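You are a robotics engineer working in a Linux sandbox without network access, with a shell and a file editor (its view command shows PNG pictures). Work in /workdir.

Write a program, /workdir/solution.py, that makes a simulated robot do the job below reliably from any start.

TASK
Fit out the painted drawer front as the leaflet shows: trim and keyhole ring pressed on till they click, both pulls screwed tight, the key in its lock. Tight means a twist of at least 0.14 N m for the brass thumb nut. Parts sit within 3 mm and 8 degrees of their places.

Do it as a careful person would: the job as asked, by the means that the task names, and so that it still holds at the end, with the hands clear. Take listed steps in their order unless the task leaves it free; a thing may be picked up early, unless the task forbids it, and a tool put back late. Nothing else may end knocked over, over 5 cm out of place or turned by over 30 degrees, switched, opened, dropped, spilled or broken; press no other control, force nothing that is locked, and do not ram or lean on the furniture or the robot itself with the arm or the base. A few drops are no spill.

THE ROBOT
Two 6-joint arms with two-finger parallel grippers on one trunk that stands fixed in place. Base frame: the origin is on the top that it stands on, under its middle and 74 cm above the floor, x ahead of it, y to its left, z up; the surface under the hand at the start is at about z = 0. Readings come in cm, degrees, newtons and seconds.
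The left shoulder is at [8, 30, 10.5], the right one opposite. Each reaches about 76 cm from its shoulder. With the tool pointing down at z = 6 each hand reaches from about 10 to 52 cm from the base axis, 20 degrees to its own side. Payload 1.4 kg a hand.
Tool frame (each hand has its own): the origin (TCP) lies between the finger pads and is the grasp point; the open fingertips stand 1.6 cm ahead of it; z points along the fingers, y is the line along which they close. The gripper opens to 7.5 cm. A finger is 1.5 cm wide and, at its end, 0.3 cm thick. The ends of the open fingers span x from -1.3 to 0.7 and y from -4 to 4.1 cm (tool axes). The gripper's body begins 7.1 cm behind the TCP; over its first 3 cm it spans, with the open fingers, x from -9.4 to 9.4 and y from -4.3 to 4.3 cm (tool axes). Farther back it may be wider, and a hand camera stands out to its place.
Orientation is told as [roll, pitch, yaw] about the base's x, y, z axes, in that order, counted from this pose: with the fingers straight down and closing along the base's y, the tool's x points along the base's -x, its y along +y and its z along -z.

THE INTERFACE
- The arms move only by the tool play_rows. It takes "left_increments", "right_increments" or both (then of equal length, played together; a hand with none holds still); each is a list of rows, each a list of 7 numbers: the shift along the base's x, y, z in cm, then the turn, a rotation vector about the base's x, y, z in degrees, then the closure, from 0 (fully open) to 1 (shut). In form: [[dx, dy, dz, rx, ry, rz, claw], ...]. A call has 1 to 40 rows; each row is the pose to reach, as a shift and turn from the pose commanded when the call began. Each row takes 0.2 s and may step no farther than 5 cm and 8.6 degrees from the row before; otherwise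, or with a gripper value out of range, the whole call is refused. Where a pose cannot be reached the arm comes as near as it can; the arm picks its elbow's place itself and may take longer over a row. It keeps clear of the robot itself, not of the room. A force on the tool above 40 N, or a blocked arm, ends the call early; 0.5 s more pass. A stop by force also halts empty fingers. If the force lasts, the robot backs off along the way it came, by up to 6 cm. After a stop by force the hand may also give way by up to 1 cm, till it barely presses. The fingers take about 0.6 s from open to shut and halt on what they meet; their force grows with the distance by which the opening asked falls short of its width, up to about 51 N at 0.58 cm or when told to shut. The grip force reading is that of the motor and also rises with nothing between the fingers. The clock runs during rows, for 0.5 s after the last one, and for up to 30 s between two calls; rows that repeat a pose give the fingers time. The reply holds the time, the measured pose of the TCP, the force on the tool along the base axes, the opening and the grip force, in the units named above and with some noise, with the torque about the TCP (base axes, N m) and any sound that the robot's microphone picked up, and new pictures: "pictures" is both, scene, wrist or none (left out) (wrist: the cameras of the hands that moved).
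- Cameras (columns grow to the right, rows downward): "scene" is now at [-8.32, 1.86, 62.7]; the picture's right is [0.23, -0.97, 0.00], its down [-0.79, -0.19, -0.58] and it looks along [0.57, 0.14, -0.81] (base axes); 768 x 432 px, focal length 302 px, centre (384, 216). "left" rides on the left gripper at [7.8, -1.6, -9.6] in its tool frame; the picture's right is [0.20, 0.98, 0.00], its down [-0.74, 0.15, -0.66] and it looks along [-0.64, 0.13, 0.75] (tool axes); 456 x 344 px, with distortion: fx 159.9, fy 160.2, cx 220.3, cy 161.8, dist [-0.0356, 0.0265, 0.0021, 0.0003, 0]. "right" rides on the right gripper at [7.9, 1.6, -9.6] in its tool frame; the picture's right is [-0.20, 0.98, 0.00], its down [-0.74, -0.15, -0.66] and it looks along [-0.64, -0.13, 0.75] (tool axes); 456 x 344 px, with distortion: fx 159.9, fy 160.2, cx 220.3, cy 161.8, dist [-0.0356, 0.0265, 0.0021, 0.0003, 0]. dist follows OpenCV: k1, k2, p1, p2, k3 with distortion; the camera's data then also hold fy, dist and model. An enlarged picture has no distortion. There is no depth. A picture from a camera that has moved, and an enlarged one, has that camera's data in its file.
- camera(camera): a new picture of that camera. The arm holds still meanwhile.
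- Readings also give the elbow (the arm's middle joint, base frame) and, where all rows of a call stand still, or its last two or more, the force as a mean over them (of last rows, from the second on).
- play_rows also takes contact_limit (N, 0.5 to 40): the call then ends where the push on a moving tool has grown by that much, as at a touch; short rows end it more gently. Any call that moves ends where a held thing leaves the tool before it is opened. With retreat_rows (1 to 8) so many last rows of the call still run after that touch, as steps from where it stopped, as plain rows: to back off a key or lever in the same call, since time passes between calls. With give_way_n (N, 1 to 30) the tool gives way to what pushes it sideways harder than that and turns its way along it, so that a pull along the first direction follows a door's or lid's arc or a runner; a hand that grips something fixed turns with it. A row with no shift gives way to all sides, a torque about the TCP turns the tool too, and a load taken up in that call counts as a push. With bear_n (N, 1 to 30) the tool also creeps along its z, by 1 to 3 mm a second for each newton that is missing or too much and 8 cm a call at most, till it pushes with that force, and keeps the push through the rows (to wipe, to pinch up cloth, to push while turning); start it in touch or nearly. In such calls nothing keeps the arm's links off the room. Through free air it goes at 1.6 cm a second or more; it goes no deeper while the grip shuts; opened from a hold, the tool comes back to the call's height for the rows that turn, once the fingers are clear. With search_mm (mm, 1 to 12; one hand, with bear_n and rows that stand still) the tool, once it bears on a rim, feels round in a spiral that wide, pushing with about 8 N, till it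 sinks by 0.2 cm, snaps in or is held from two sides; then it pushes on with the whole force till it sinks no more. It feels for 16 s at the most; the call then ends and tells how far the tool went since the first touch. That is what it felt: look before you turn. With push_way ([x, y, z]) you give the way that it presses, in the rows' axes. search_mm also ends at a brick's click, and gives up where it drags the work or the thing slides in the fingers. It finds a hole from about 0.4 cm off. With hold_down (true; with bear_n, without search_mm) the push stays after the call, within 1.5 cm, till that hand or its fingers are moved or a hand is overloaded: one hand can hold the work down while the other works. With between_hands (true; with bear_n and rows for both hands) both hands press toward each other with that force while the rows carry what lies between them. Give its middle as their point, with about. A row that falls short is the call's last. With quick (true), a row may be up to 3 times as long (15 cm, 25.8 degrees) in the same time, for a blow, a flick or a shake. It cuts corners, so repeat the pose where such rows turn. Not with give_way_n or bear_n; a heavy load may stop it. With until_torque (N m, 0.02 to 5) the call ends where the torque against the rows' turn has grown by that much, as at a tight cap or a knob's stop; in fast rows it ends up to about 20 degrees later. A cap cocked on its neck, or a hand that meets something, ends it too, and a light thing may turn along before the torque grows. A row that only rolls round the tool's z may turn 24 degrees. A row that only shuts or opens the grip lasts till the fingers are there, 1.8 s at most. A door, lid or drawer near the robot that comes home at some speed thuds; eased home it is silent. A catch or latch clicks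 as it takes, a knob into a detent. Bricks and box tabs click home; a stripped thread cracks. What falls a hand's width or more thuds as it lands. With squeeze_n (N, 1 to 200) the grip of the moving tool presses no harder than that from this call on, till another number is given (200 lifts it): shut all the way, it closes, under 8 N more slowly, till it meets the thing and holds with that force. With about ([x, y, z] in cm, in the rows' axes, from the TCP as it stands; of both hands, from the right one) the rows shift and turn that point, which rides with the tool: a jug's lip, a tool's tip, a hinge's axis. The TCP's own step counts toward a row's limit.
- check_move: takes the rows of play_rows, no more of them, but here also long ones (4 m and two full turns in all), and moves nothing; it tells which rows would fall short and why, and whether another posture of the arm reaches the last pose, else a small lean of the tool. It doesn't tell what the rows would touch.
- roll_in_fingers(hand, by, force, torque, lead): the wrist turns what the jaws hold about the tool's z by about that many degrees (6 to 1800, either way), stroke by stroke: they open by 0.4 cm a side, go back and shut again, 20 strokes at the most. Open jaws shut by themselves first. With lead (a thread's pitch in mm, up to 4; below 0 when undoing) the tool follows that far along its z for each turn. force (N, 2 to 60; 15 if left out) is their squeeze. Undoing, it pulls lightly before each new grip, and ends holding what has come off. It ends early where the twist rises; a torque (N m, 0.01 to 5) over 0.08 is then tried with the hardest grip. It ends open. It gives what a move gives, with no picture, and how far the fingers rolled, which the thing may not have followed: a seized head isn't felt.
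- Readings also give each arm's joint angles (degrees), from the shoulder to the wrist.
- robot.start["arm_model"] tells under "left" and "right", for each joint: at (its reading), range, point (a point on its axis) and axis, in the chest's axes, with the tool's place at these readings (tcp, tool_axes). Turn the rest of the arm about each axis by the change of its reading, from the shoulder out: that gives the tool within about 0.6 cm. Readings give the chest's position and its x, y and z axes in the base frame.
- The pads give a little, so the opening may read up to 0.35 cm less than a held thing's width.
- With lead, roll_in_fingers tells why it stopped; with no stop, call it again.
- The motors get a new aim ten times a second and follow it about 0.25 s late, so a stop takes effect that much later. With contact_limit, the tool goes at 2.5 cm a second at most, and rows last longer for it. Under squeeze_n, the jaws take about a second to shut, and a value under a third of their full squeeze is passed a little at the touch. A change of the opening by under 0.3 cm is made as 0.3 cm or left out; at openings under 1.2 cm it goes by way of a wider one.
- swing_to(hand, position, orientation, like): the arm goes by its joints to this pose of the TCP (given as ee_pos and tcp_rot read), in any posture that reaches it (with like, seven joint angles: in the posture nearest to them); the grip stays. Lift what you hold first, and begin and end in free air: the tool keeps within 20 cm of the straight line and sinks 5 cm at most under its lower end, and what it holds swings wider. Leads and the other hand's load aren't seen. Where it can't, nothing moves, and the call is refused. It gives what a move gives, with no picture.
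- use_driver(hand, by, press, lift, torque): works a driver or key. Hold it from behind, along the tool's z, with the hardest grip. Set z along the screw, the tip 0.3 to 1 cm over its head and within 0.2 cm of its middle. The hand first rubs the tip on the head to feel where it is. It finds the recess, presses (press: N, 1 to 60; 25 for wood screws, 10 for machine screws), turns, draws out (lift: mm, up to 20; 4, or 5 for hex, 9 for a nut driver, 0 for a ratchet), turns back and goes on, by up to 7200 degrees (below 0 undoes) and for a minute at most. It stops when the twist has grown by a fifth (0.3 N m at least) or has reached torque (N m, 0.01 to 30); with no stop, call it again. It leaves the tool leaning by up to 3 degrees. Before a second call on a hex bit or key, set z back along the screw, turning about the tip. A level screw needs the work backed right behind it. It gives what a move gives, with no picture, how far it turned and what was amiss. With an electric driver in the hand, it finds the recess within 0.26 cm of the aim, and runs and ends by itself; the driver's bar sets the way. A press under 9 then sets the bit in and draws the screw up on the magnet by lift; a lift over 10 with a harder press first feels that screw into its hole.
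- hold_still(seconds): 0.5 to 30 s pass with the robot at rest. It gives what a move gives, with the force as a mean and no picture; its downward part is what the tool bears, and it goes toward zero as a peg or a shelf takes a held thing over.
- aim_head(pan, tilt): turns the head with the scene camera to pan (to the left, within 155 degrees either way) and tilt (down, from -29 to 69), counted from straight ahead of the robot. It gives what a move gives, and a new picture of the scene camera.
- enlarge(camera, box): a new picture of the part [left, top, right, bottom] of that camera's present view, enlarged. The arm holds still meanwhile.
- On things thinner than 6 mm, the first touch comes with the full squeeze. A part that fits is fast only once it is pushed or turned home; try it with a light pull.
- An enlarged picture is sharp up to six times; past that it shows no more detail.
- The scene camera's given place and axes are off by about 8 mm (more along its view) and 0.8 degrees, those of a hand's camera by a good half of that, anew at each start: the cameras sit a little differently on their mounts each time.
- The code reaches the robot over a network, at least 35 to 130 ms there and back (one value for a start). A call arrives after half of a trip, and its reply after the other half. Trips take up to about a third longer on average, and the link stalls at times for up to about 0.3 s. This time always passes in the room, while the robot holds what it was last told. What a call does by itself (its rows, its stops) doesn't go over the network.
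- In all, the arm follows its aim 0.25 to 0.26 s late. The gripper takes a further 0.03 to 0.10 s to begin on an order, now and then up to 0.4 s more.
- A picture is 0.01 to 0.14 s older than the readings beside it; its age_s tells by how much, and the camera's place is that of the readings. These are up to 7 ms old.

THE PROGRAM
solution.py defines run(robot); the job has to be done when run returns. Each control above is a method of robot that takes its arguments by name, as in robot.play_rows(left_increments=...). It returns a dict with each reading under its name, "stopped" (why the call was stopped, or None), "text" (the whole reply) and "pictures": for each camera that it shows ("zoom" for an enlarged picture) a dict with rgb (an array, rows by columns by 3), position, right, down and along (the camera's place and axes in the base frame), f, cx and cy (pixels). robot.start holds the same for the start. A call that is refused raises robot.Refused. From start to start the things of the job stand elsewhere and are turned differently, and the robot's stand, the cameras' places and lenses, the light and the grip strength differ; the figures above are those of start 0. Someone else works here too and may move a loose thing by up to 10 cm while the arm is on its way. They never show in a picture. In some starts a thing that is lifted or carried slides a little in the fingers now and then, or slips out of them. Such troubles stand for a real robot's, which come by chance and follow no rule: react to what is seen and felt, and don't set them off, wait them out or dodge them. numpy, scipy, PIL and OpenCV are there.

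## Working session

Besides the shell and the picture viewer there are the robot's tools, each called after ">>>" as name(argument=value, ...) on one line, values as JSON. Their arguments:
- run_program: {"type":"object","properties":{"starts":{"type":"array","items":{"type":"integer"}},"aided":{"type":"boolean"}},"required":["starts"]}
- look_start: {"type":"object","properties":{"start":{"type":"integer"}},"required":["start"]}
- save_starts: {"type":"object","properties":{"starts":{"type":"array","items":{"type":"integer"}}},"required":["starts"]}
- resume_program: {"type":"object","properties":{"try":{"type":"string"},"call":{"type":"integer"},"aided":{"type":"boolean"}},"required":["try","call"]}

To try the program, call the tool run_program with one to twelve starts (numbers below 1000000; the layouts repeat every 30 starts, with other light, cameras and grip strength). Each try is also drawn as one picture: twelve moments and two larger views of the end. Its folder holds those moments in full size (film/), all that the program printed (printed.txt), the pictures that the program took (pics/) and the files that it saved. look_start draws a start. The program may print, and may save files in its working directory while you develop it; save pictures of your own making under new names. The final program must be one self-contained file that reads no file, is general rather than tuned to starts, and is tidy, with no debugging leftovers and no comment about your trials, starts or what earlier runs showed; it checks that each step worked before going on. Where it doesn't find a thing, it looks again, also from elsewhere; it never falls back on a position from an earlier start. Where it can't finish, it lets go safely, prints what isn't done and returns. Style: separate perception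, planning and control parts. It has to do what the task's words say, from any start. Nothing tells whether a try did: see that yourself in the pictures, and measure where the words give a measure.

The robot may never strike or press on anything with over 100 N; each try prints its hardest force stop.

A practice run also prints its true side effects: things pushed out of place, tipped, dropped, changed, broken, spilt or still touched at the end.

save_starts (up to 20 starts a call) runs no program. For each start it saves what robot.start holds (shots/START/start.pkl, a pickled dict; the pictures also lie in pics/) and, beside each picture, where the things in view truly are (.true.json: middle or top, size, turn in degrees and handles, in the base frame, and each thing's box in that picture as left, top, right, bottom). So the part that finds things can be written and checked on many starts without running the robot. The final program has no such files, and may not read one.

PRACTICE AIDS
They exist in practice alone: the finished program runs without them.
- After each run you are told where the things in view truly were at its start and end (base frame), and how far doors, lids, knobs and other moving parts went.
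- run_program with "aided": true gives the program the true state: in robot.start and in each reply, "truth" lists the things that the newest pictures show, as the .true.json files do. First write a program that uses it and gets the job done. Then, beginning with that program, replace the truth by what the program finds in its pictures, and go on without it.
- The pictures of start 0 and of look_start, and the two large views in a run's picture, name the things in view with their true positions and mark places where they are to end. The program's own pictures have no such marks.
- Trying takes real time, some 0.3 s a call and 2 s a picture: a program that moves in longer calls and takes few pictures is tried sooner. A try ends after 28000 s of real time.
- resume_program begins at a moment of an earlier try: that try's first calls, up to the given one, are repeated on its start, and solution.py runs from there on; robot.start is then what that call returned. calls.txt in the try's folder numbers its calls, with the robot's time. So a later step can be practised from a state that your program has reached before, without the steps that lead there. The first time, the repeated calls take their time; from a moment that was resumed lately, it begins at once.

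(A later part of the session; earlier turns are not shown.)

```bash
cd /workdir && wc -l src/*.py
```

```text
    14 src/p00_head.py
    95 src/p10_geometry.py
    98 src/p20_shapes.py
   163 src/p25_kit.py
    94 src/p27_parts.py
   117 src/p28_bench.py
   310 src/p30_vision.py
   228 src/p35_finding.py
    90 src/p50_kinematics.py
    79 src/p55_errors.py
   289 src/p60_planning.py
    97 src/p65_link.py
   214 src/p70_arm.py
   367 src/p80_hand.py
   170 src/p90_job.py
  2425 total
```

```bash
cd /workdir && cat src/p80*.py
```

```text
# ======================================================================================
# Control: taking, placing and fastening parts, watched by the hand's camera
# ======================================================================================

class Hand:
    PRESSES = {"click": 31, "insert": 22, "lay": 0}
    FINGERTIP_PRESS = 34

    def __init__(self, arm, bench, others):
        self.arm, self.bench, self.others = arm, bench, others
        self.parked = self.calibrated = self.located = False
        self.held = None     # the part in the fingers
        self.grip = None     # its pose in the tool's frame
        self.first_grip = None    # the same, when it was taken or had last slid
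        self.width = None
        self.source = None   # where it was taken from

    def space(self, without=()):
        return Workspace(self.arm.errors, self.others, self.bench.relief(without), self.bench.clutter)

    def held_pose(self):
        return self.arm.pose() @ self.grip

    def tool_for(self, pose, height=0.0):
        """Where the tool is when the part that it holds is that high above the pose."""
        return raised(pose, height) @ inverse(self.grip)

    # ---- moving about

    def travel(self, angles):
        if np.isnan(angles).any():
            raise Setback("a place is out of reach")
        load = both_fingers(max(self.arm.opening, self.arm.gap()))
        if self.held:
            load = np.vstack([load, apply(self.grip, self.held.kind.shape.skin)])
        self.parked = False
        self.arm.swing(self.space().route(self.arm.angles(), angles, load))

    def hover(self, tool, height=0.0):
        self.travel(self.space().lifted(self.arm.errors.angles_for(tool), tool[2, 3] + height))

    def park(self):
        if not self.parked:
            self.travel(PARKED)
            self.parked = True

    # ---- looking

    def look(self, points=None):
        """Takes a wide picture and a close one of the points, and finds the tool's pose by them."""
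        views = [self.arm.view()]
        if points is not None:
            distances = np.linalg.norm((points - self.arm.pose()[:3, 3])[:, :2], axis=1)
            views.append(self.arm.view(points[distances < max(7, distances.min() + 3)]))
        carried = [(self.held.kind.shape, self.held_pose())] if self.held else []
        self.located = self.arm.locate(views, self.bench.scenery(), [*carried, self.arm.gripper()])
        return views

    def calibrate(self):
        """Finds where the camera sits, with the fingers over the bright board."""
        side = np.sign(self.arm.linkage.points[0, 1])
        for x, y in ((3, 14), (3, 6), (0, 18)):
            self.arm.opening = OPEN_GAP
            self.hover(self.space().vantage(np.array([(x, side * y, 0)]), (0, 0, 9), (0, 20, -20))[1])
            self.calibrated = self.arm.calibrate(self.bench.scenery()) or self.calibrated
            self.look()
            if self.calibrated and self.located:
                return
        raise Setback(f"the {self.arm.side} hand's camera doesn't make out the fingers and the board")

    def search(self, doubted=()):
        survey(self.bench, self.arm.detailed_view(), [self.arm.gripper()], doubted)

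    def measure(self, part):
        """The part as a close picture shows it, and that picture."""
        view = self.look(part.outline())[-1]
        finder = Finder(view, self.bench.scenery([part]), self.bench.relief([part]), [self.arm.gripper()])
        return finder.refitted(part), view

    def examine(self, part):
        """The loose part as it looks from close by; if it isn't as expected, it is sought round about."""
        seen, view = self.measure(part)
        too_long = part.kind.shape.radius > 10
        if seen.quality > (0.55 if too_long else SURE_QUALITY):
            part.pose, part.quality = seen.pose, seen.quality
            return part
        known, found = list(self.bench.parts), []
        if not too_long:
            survey(self.bench, view, [self.arm.gripper()], [part])
            found = [other for other in self.bench.loose(part.kind) if other not in known]
            if all(other.quality < 0.5 for other in found):
                self.search(found)
                found = [other for other in self.bench.loose(part.kind) if other not in known]
        best = max(found, key=lambda other: other.quality, default=part)
        if not found or best.quality < 0.5 - 0.07 * self.bench.doubts(best):
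            self.bench.refute(best)
            raise Setback(f"the {part.kind.name} isn't where it was seen")
        return best

    def watch(self, goal=None):
        """Measures anew where the tool is and how the part sits in it."""
        if not self.grips():
            raise Setback(f"the {self.held.kind.name} has left the fingers")
        shape = self.held.kind.shape
        views = self.look(np.vstack([apply(pose, shape.skin) for pose in (self.held_pose(), goal) if pose is not None]))
        steady = self.fit_grip(views, self.first_grip, 0.3, 1)
        slid = self.fit_grip(views, self.grip, 1, 5) if steady.match < 0.8 else steady
        if slid.match > max(steady.match + 0.12, 0.5):
            self.grip = self.first_grip = inverse(self.arm.pose()) @ slid.pose
        elif steady.match > 0.45:
            self.grip = inverse(self.arm.pose()) @ steady.pose

    def fit_grip(self, views, grip, looseness, tries):
        tool = self.arm.pose()
        slides = spread(np.array([0.3, 0.1, 0.3]), np.array([1.5, 5, 1.5]), tool[:3, :3], tool[:3, :3] @ (PAD - grip[:3, 3]))
        width = (0.15 + 0.35 * looseness) * views[-1].scale(apply(tool, PAD))
        return fit_shape(views, self.held.kind.shape, tool @ grip, looseness ** 2 * slides, width,
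                         [(self.bench.scenery(), np.eye(4))], [self.arm.gripper()], enough=0.75, tries=tries)

    # ---- taking and leaving

    def grips(self):
        return 0.6 * self.width < self.arm.gap() < self.width + 0.4

    def take(self, part, move):
        arm, grasp = self.arm, move.grasp
        part.pose, arm.opening = move.source, move.width + part.kind.play
        arm.glide(raised(move.tool(), 1.8))
        seen, _ = self.measure(part)
        if seen.quality < LEAST_QUALITY:
            raise Setback(f"the {part.kind.name} has moved")
        if seen.quality > 0.8 * part.quality:
            part.pose = seen.pose
        if np.linalg.norm(arm.step_to(part.pose @ grasp)[:2]) > 0.3:
            arm.glide(raised(part.pose @ grasp, 1.8))
        arm.glide(part.pose @ grasp, 0.2, 0.15)
        arm.set_gap(0)
        self.width = move.width
        if not self.grips():
            self.bench.refute(part)
            raise Setback(f"the fingers have missed the {part.kind.name}")
        self.bench.parts.remove(part)
        self.held, self.source = part, part.pose
        self.grip = self.first_grip = pinched(inverse(arm.pose()) @ part.pose, grasp)
        arm.rise(3.5)
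        self.watch()

    def let_go(self, pose):
        """Opens the fingers; the part is then taken to lie loose in this pose."""
        part = self.held
        self.arm.relieve()
        self.arm.set_gap(self.width + LEAVING_PLAY)
        part.pose, part.quality, self.held = pose, 1.0, None
        self.bench.parts.append(part)
        return part

    def put_down(self, goal):
        kind = self.held.kind
        self.hover(self.tool_for(goal), 3)
        self.watch(goal)
        self.arm.glide(self.tool_for(goal, 0.5), 0.3, 0.2)
        self.arm.shift(self.arm.step_to(self.tool_for(goal)), 0.1)
        self.let_go(toppled(kind, goal))
        self.arm.rise(3.5)

    def back_off(self):
        """Frees the hand after a setback: what it holds goes back where it came from. Tells where a part has fallen."""
        self.arm.relieve()
        source, self.source = self.source, None
        if self.held and source is not None and self.arm.gap() > 0.6 * self.width:
            self.arm.rise(2.5)
            self.width = self.arm.gap()
            return self.put_down(source)
        fallen, self.held = self.held and self.arm.pose()[:3, 3], None
        self.arm.set_gap(min(self.arm.gap() + 1, OPEN_GAP))
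        self.arm.rise(max(0, min(4, 8 - self.arm.pose()[2, 3])))
        return fallen

    # ---- fitting

    def hole_offsets(self, goal):
        holes = at_height(self.held.kind.holes, 0)
        return apply(self.held_pose(), holes) - apply(goal, holes)

    def align(self, goal):
        """Holds the part's holes just above their pegs, studs or barrel."""
        for tolerance in (0.07, 0.07, 0.08, 0.09, 0.1, 0.12, 0.14, 0.2):
            self.arm.alight(self.tool_for(goal, self.held.kind.entry + 0.35))
            self.watch(goal)
            if self.located and np.linalg.norm(self.hole_offsets(goal)[:, :2], axis=1).max() < tolerance:
                return
        raise Setback(f"the {self.held.kind.name} can't be lined up with its place")

    def sink(self, goal, depth):
        """Lowers the part straight down, to that depth below where it first meets its pegs, studs or barrel."""
        self.arm.rise(self.held.kind.entry - depth - self.hole_offsets(goal)[:, 2].mean(), 0.08, free=False)

    def engaged(self, goal):
        if not self.arm.link.clicked:
            self.watch(goal)
        entry = self.held.kind.entry
        return self.arm.link.clicked or self.hole_offsets(goal)[:, 2].max() < entry - min(0.6, entry / 2)

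    def heed_touch(self, goal):
        """A part that bears on a rim but seems to be above it is farther from the camera than it was thought to be."""
        excess = self.hole_offsets(goal)[:, 2].min() - self.held.kind.entry
        if excess > 0.12:
            ray = apply(self.held_pose(), (0, 0, 0)) - (self.arm.pose() @ self.arm.mount)[:3, 3]
            self.grip = self.first_grip = inverse(self.arm.pose()) @ shifted(self.held_pose(), -excess * ray / ray[2])

    def engage(self, goal):
        """Brings the part's holes onto their pegs, studs or barrel."""
        for _ in range(4):
            self.align(goal)
            self.sink(goal, 0.6)
            self.arm.wriggle(0.6)
            if self.engaged(goal):
                return
            self.arm.feel_for_hole()
            if self.engaged(goal):
                return
            self.heed_touch(goal)
            self.arm.relieve()
        raise Setback(f"the {self.held.kind.name} doesn't go on")

    def lies_at(self, part, goal):
        seen, _ = self.measure(part)
        step = step_between(goal, seen.pose)
        turn = np.linalg.norm(step[3:5] if part.kind.spins > 1 else step[3:])
        if seen.quality > LEAST_QUALITY:
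            part.pose = seen.pose
        return seen.quality > LEAST_QUALITY and np.linalg.norm(step[:3]) < 0.35 and turn < 7

    def press_with_fingertips(self, part, tool):
        """Presses on the top of a part that lies on its pegs, coming as the tool came with it."""
        top = part.outline()[:, 2].max()
        self.arm.opening = 0.58 * self.width
        self.arm.glide(raised(tool, top + 0.5 - apply(tool, FINGER_SAMPLES)[:, 2].min()), 0.3, 0.12)
        self.arm.press(self.FINGERTIP_PRESS)
        self.arm.relieve()
        self.arm.rise(2.5)

    def fit(self, goal):
        """Puts the part on, presses it home if it needs that, and checks that it sits there."""
        arm, kind = self.arm, self.held.kind
        arm.link.clicked = False
        self.hover(self.tool_for(goal), kind.entry + 2)
        self.watch(goal)
        self.engage(goal)
        if kind.fixing != "click":
            arm.rise(min(0, kind.drop - self.hole_offsets(goal)[:, 2].mean() - arm.strain()[2]), 0.1, free=False)
        arm.press(self.PRESSES[kind.fixing])
        tool = self.tool_for(goal)
        part = self.let_go(goal)
        arm.rise(3.5)
        in_place = self.lies_at(part, goal)
        if kind.fixing == "click" and not arm.link.clicked and np.linalg.norm(step_between(goal, part.pose)[:2]) < 0.5:
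            self.press_with_fingertips(part, tool)
            in_place = self.lies_at(part, goal)
        if not (arm.link.clicked if kind.fixing == "click" else in_place):
            raise Setback(f"the {kind.name} doesn't sit in its place")
        return part


class NutTurner:
    """Screws the nut that a hand holds onto a stud, stroke by stroke, and tightens it."""
    RETURN_GAP, SQUEEZE = 3.4, 0.15
    FIRM, TIGHT = 0.08, 0.19

    def __init__(self, hand, seat):
        self.hand, self.arm, self.seat, self.centre = hand, hand.arm, seat, seat[:3, 3]
        self.nut, self.width = hand.held, hand.arm.gap()
        self.start, self.span = hand.space().stroke(self.tool_at(NUT.entry), self.centre)
        self.idle = None    # what the joints' friction reads as while the nut runs freely

    def tool_at(self, height, axes=FINGERS_DOWN):
        """The tool round a nut that is that high above its seat, clear of the plate's boss."""
        return make_pose(axes, self.centre + Z_AXIS * (max(height + 0.3, 0.45) + 0.4) - axes @ PAD)

    def tool_round_nut(self):
        return self.tool_at(self.nut.pose[2, 3] - self.centre[2], self.start[:3, :3])

    def arc(self, tool, first, last, stride):
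        """The tool's poses from one clockwise turn about the stud to another."""
        turns = np.linspace(first, last, int(np.ceil(abs(last - first) / stride)) + 1)[:38]
        return [turned_about(tool, self.centre, -turn) for turn in turns]

    def turn(self):
        """How far the tool has come from the start of the stroke."""
        return (yaw_of(self.start) - yaw_of(self.arm.pose()) + 40) % 360 - 40

    def caught(self):
        """Tries by a light pull whether the thread has taken."""
        self.arm.relieve()
        before = self.arm.reading[2, 3]
        self.arm.rise(0.8, 0.1, free=False)
        held_back = self.arm.reading[2, 3] - before < 0.4
        self.arm.relieve()
        return held_back

    def set_on(self):
        hand, arm = self.hand, self.arm
        for _ in range(3):
            tool, span = hand.space().stroke(hand.tool_for(self.seat, NUT.entry), self.centre)
            goal = raised(tool @ hand.grip, -NUT.entry)
            hand.hover(tool, 2)
            hand.watch(goal)
            hand.align(goal)
            hand.sink(goal, 0.55)
            arm.follow(self.arc(arm.pose(), 0, span, 8))
            self.idle = np.clip(arm.twist(), 0.02, 0.13)
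            if self.caught():
                hand.let_go(raised(self.seat, NUT.drop))
                return
            arm.rise(1.5)
        raise Setback("the thumb nut doesn't take its thread")

    def height(self):
        """How high the nut still stands above its seat."""
        views = self.hand.look(self.nut.outline())
        fit = fit_shape(views, NUT.shape, self.nut.pose, spread(np.array([0.03, 0.03, 0.2]), 0.3), 14,
                        [(self.hand.bench.scenery([self.nut]), np.eye(4))], [self.arm.gripper()], enough=0.6, tries=4)
        if fit.match < 0.35:
            raise Setback("the thumb nut has come off its stud")
        height = fit.pose[2, 3] - self.centre[2]
        self.nut.pose = raised(self.seat, height)
        return height

    def tighten(self, tool):
        """Makes a stroke with the full grip, a little at a time; tells whether the nut has become tight."""
        self.arm.roll([tool], self.RETURN_GAP, free=True)
        self.arm.set_gap(0)
        turn, twists = 0, [0]
        while turn < self.span and sum(twist > self.FIRM for twist in twists) < 8:
            stride = min(10 if twists[-1] > self.FIRM else 24, self.span - turn)
            self.arm.follow(self.arc(tool, turn, turn + stride, 8))
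            turn += stride
            twists.append(self.arm.twist() - self.idle)
            if min(twists[-2:]) > self.TIGHT or twists[-1] > self.TIGHT + 0.08:
                return True
        return False

    def go_back(self):
        """Opens the fingers, brings them to the start of the stroke and tells how high the nut stands."""
        self.arm.set_gap(self.RETURN_GAP)
        self.arm.roll(self.arc(self.tool_round_nut(), self.turn(), 0, 24), self.RETURN_GAP, quick=True, free=True)
        return self.height()

    def run(self):
        self.set_on()
        heights = [self.go_back()]
        while np.mean(heights[-2:]) > 0.14 and (len(heights) < 4 or heights[-4] - heights[-1] > 0.05):
            self.arm.roll(self.arc(self.tool_round_nut(), 0, self.span, 18), self.width - self.SQUEEZE, quick=True)
            heights.append(self.go_back())
        for _ in range(16):
            if self.tighten(self.tool_round_nut()):
                break
            self.go_back()
        else:
            print("A thumb nut slips in the fingers before it is tight.")
        self.arm.set_gap(self.RETURN_GAP)
        self.arm.rise(3.5)
        if self.height() > 0.3:
            raise Setback("the thumb nut has jammed on its way down")
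        return self.nut
```

```bash
cd /workdir && cat src/p70*.py
```

```text
class Arm:
    """One arm with its gripper and camera. Poses and steps are given in the kit frame."""
    ROW_SHIFT, ROW_TURN, ROW_JOINTS = 3.0, 7.0, 5.0
    STIFFNESS = 7.0
    DEAD_BAND = 0.7    # friction alone keeps the tool no farther from its command

    def __init__(self, link, side):
        self.link, self.side = link, side
        chest = make_pose(np.transpose(link.start["chest axes"]), link.start["chest position"])
        self.linkage = Linkage(link.start["arm_model"][side], link.base @ chest)
        self.errors = ArmErrors(self.linkage, self.angles())
        self.reading = self.read_pose(link.start)
        picture = link.start["pictures"][side]
        self.lens = view_of(picture, np.eye(4))
        self.mount = self.given_mount = inverse(self.reading) @ link.base @ camera_pose(picture)
        self.opening = min(self.gap(), OPEN_GAP)
        self.aim = self.reading[:3, 3]    # where the tool would be read if it touched nothing

    def read(self, name):
        return self.link.readings[f"{self.side}_{name}"]

    def read_pose(self, readings):
        axes = Rotation.from_euler("xyz", readings[f"{self.side}_tcp_rot"], degrees=True).as_matrix() @ FINGERS_DOWN
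        return self.link.base @ make_pose(axes, readings[f"{self.side}_ee_pos"])

    def angles(self):
        return np.array(self.read("joint angles"))[JOINTS]

    def gap(self):
        return self.read("finger_gap")

    def push(self):
        """The force with which the tool bears down."""
        return self.read("contact_force")[2]

    def twist(self):
        """The torque with which the tool is kept from turning clockwise."""
        return self.read("moment")[2]

    def strain(self):
        """How far the command lies beyond what the tool touches."""
        return self.aim - self.reading[:3, 3]

    def pose(self):
        """Where the tool is believed to be."""
        return self.errors.correction(self.angles()) @ self.reading

    def play(self, steps, openings=None, free=False, **options):
        """Plays steps from the commanded pose as rows, which may end free of any touch; tells why they were stopped."""
        to_base = self.link.base[:3, :3]
        openings = [self.opening] * len(steps) if openings is None else openings
        rows = [np.r_[step[:3] @ to_base, step[3:] @ to_base, np.clip(1 - opening / OPEN_GAP, 0, 1)].tolist()
                for step, opening in zip(steps, openings)]
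        reply = self.link.call("play_rows", **{f"{self.side}_increments": rows}, **options)
        self.reading, self.opening = self.read_pose(reply), openings[-1]
        self.errors.follow(self.angles())
        self.aim = self.reading[:3, 3] if free or reply["stopped"] else self.aim + steps[-1][:3]
        return reply["stopped"]

    def move(self, steps, openings=None, **options):
        stopped = self.play(steps, openings, **options)
        if stopped:
            raise Setback(stopped)

    def line(self, step, pace):
        """The rows that make up a straight step."""
        share = max(np.linalg.norm(step[:3]) / self.ROW_SHIFT, np.linalg.norm(step[3:]) / self.ROW_TURN) / pace
        count = int(np.clip(np.ceil(share), 1, 32))
        return [step * (row + 1) / count for row in range(count)]

    def shift(self, step, pace, free=False):
        self.move(self.line(step, pace), free=free)

    def rise(self, height, pace=0.4, free=True):
        self.shift(height * UPWARD, pace, free)

    def step_to(self, pose):
        return step_between(self.reading, self.errors.reading_for(pose))

    def glide(self, pose, pace=0.4, tolerance=np.inf):
        """Moves through free air along a straight line, and makes up for what the arm then lacks."""
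        for _ in range(3):
            self.shift(self.step_to(pose), pace, free=True)
            if np.linalg.norm(self.step_to(pose)[:3]) < tolerance:
                break

    def alight(self, pose):
        """Comes down on the pose from above, so that the joints' friction always holds the arm back alike."""
        step = self.step_to(pose)
        self.move(self.line(step + 0.9 * UPWARD, 0.3) + [step + height * UPWARD for height in (0.9, 0.6, 0.3, 0)], free=True)
        if self.held_up(pose):
            self.relieve()

    def held_up(self, pose):
        """Tells whether something keeps the tool above the pose to which it has just been sent, and notes the strain."""
        lack = self.step_to(pose)[:3]
        if lack[2] < -self.DEAD_BAND:
            self.aim = self.reading[:3, 3] + lack
        return lack[2] < -self.DEAD_BAND

    def descend(self, pose):
        """Brings the open fingers down round a thing; where they meet an edge, they feel their way past it."""
        self.shift(self.step_to(pose), 0.2, free=True)
        if self.held_up(pose):
            self.wriggle(0.1)
            if self.held_up(pose):
                raise Setback("the fingers have come down on something")
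        elif np.linalg.norm(self.step_to(pose)[:3]) > 0.15:
            self.shift(self.step_to(pose), 0.2, free=True)

    def swing(self, waypoints):
        """Moves through free air by the joints, through the given sets of angles."""
        poses = [self.linkage.pose(self.angles())]
        for start, end in zip([self.angles(), *waypoints], waypoints):
            for count in itertools.count(int(np.ceil(np.abs(end - start).max() / self.ROW_JOINTS))):
                leg = [self.linkage.pose(angles) for angles in np.linspace(start, end, count + 1)]
                steps = np.reshape([step_between(a, b) for a, b in zip(leg, leg[1:])], (-1, 2, 3))
                if np.all(np.linalg.norm(steps, axis=2) <= [self.ROW_SHIFT, self.ROW_TURN]):
                    break
            poses += leg[1:]
        for first in range(0, len(poses) - 1, 40):
            self.move([step_between(poses[first], pose) for pose in poses[first + 1:first + 41]], free=True)

    def roll(self, poses, opening, **options):
        """Goes to the first pose, sets the fingers there and turns through the others."""
        steps = [self.step_to(pose) for pose in poses]
        self.move([steps[0]] * 2 + steps, [self.opening] + [opening] * (len(steps) + 1), **options)

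    def follow(self, poses):
        """Moves the command on as from the first of the poses to the others, wherever the tool has got to."""
        self.move([step_between(poses[0], pose) for pose in poses[1:]])

    def set_gap(self, opening):
        self.play([np.zeros(6)] * 2, [opening] * 2)

    def press(self, force):
        """Bears down harder step by step, up to the force or until something clicks."""
        for _ in range(12):
            lacking, depth = force - self.push(), -self.strain()[2]
            if self.link.clicked or lacking < 1.5 or depth > 7:
                break
            stiffness = max(self.STIFFNESS, self.push() / max(depth, 0.5))
            self.play([-min(lacking, 7) / stiffness * share * UPWARD for share in (0.5, 1)])

    def wriggle(self, depth):
        """Goes down in small circles, so that a snug fit finds its way."""
        shares = np.linspace(0, 1, 13)[1:]
        circles = 0.35 * np.minimum(1, 3 * np.sin(np.pi * shares)) * np.exp(4j * np.pi * shares)
        self.play([np.array([point.real, point.imag, -depth * share, 0, 0, 0]) for point, share in zip(circles, shares)])

    def feel_for_hole(self, force=8):
        """Rubs what is held over a rim until it sinks."""
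        self.play([np.zeros(6)] * 4, bear_n=force, search_mm=4, push_way=[0, 0, -1])
        self.aim = self.reading[:3, 3] - Z_AXIS * np.clip(self.push(), 0, 2 * force) / self.STIFFNESS

    def relieve(self):
        """Takes the command back to where the tool is."""
        if np.linalg.norm(self.strain()) > 0.2:
            self.shift(np.r_[-self.strain(), 0, 0, 0], 0.4, free=True)

    def view(self, points=None):
        """A picture of all that the camera sees, or an enlarged one of some points."""
        low, high = np.zeros(2), self.lens.size
        if points is not None:
            first, last = self.lens.window(apply(inverse(self.pose() @ self.mount), points), 12)
            extent = high * max(1 / 6, *((last - first) / high))
            low = np.clip((first + last - extent) / 2, 0, high - extent)
            high = low + extent
        picture = self.link.picture(self.side, low, high)
        self.reading = self.link.base @ camera_pose(picture) @ inverse(self.given_mount)
        return view_of(picture, self.pose() @ self.mount)

    def detailed_view(self):
        view = self.link.mosaic(self.side, self.lens, np.zeros(2, int), self.lens.size, 2)
        view.pose = self.pose() @ self.mount
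        return view

    def gripper(self):
        return gripper_shape(self.gap()), self.pose()

    def sighting(self, views, scenery, in_front, doubt, tries):
        """The fit of the fixed things to the views, for a tool whose believed pose has that doubt."""
        carry = carried_to(-self.pose()[:3, 3])
        width = 2.5 * max(view.focal for view in views) * (np.sqrt(np.trace(doubt[:3, :3])) / 18 + 0.002)
        return fit_shape(views, scenery, np.eye(4), carry @ doubt @ carry.T, width, in_front=in_front, enough=0.72, tries=tries)

    def locate(self, views, scenery, in_front):
        """Corrects the believed pose, and the views' poses, by fitting the fixed things to the views."""
        believed, doubt = self.pose(), self.errors.doubt()
        fit = self.sighting(views, scenery, in_front, doubt, 1)
        if fit.match < (0.72 if np.trace(doubt[:3, :3]) > 0.25 ** 2 else 0.55):
            wider = self.sighting(views, scenery, in_front, self.errors.doubt(loosened=True), 8)
            if wider.match > max(fit.match + 0.06, 0.5):
                self.errors.loosen()
                fit = wider
        if fit.match < 0.4:
            return False
        back = carried_to(believed[:3, 3])
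        self.errors.learn(step_between(believed, inverse(fit.pose) @ believed), back @ fit.covariance @ back.T)
        for view in views:
            view.pose = inverse(fit.pose) @ view.pose
        return True

    def calibrate(self, scenery):
        """Finds where the camera sits by fitting the fingers to a picture of them."""
        fingers = Shape(finger_pieces(self.gap()))
        view = self.view(apply(self.pose(), fingers.points[fingers.points[:, 2] > -2] * 1.2))
        doubt = spread(np.array([0.5, 0.5, 0.8]), 0.4, view.pose[:3, :3], view.pose[:3, 3] - self.pose()[:3, 3])
        fit = fit_shape([view], fingers, self.pose(), doubt, 30, [(scenery, np.eye(4))], enough=1, tries=20)
        if fit.match > 0.5:
            self.mount = inverse(fit.pose) @ view.pose
        return fit.match > 0.5
```

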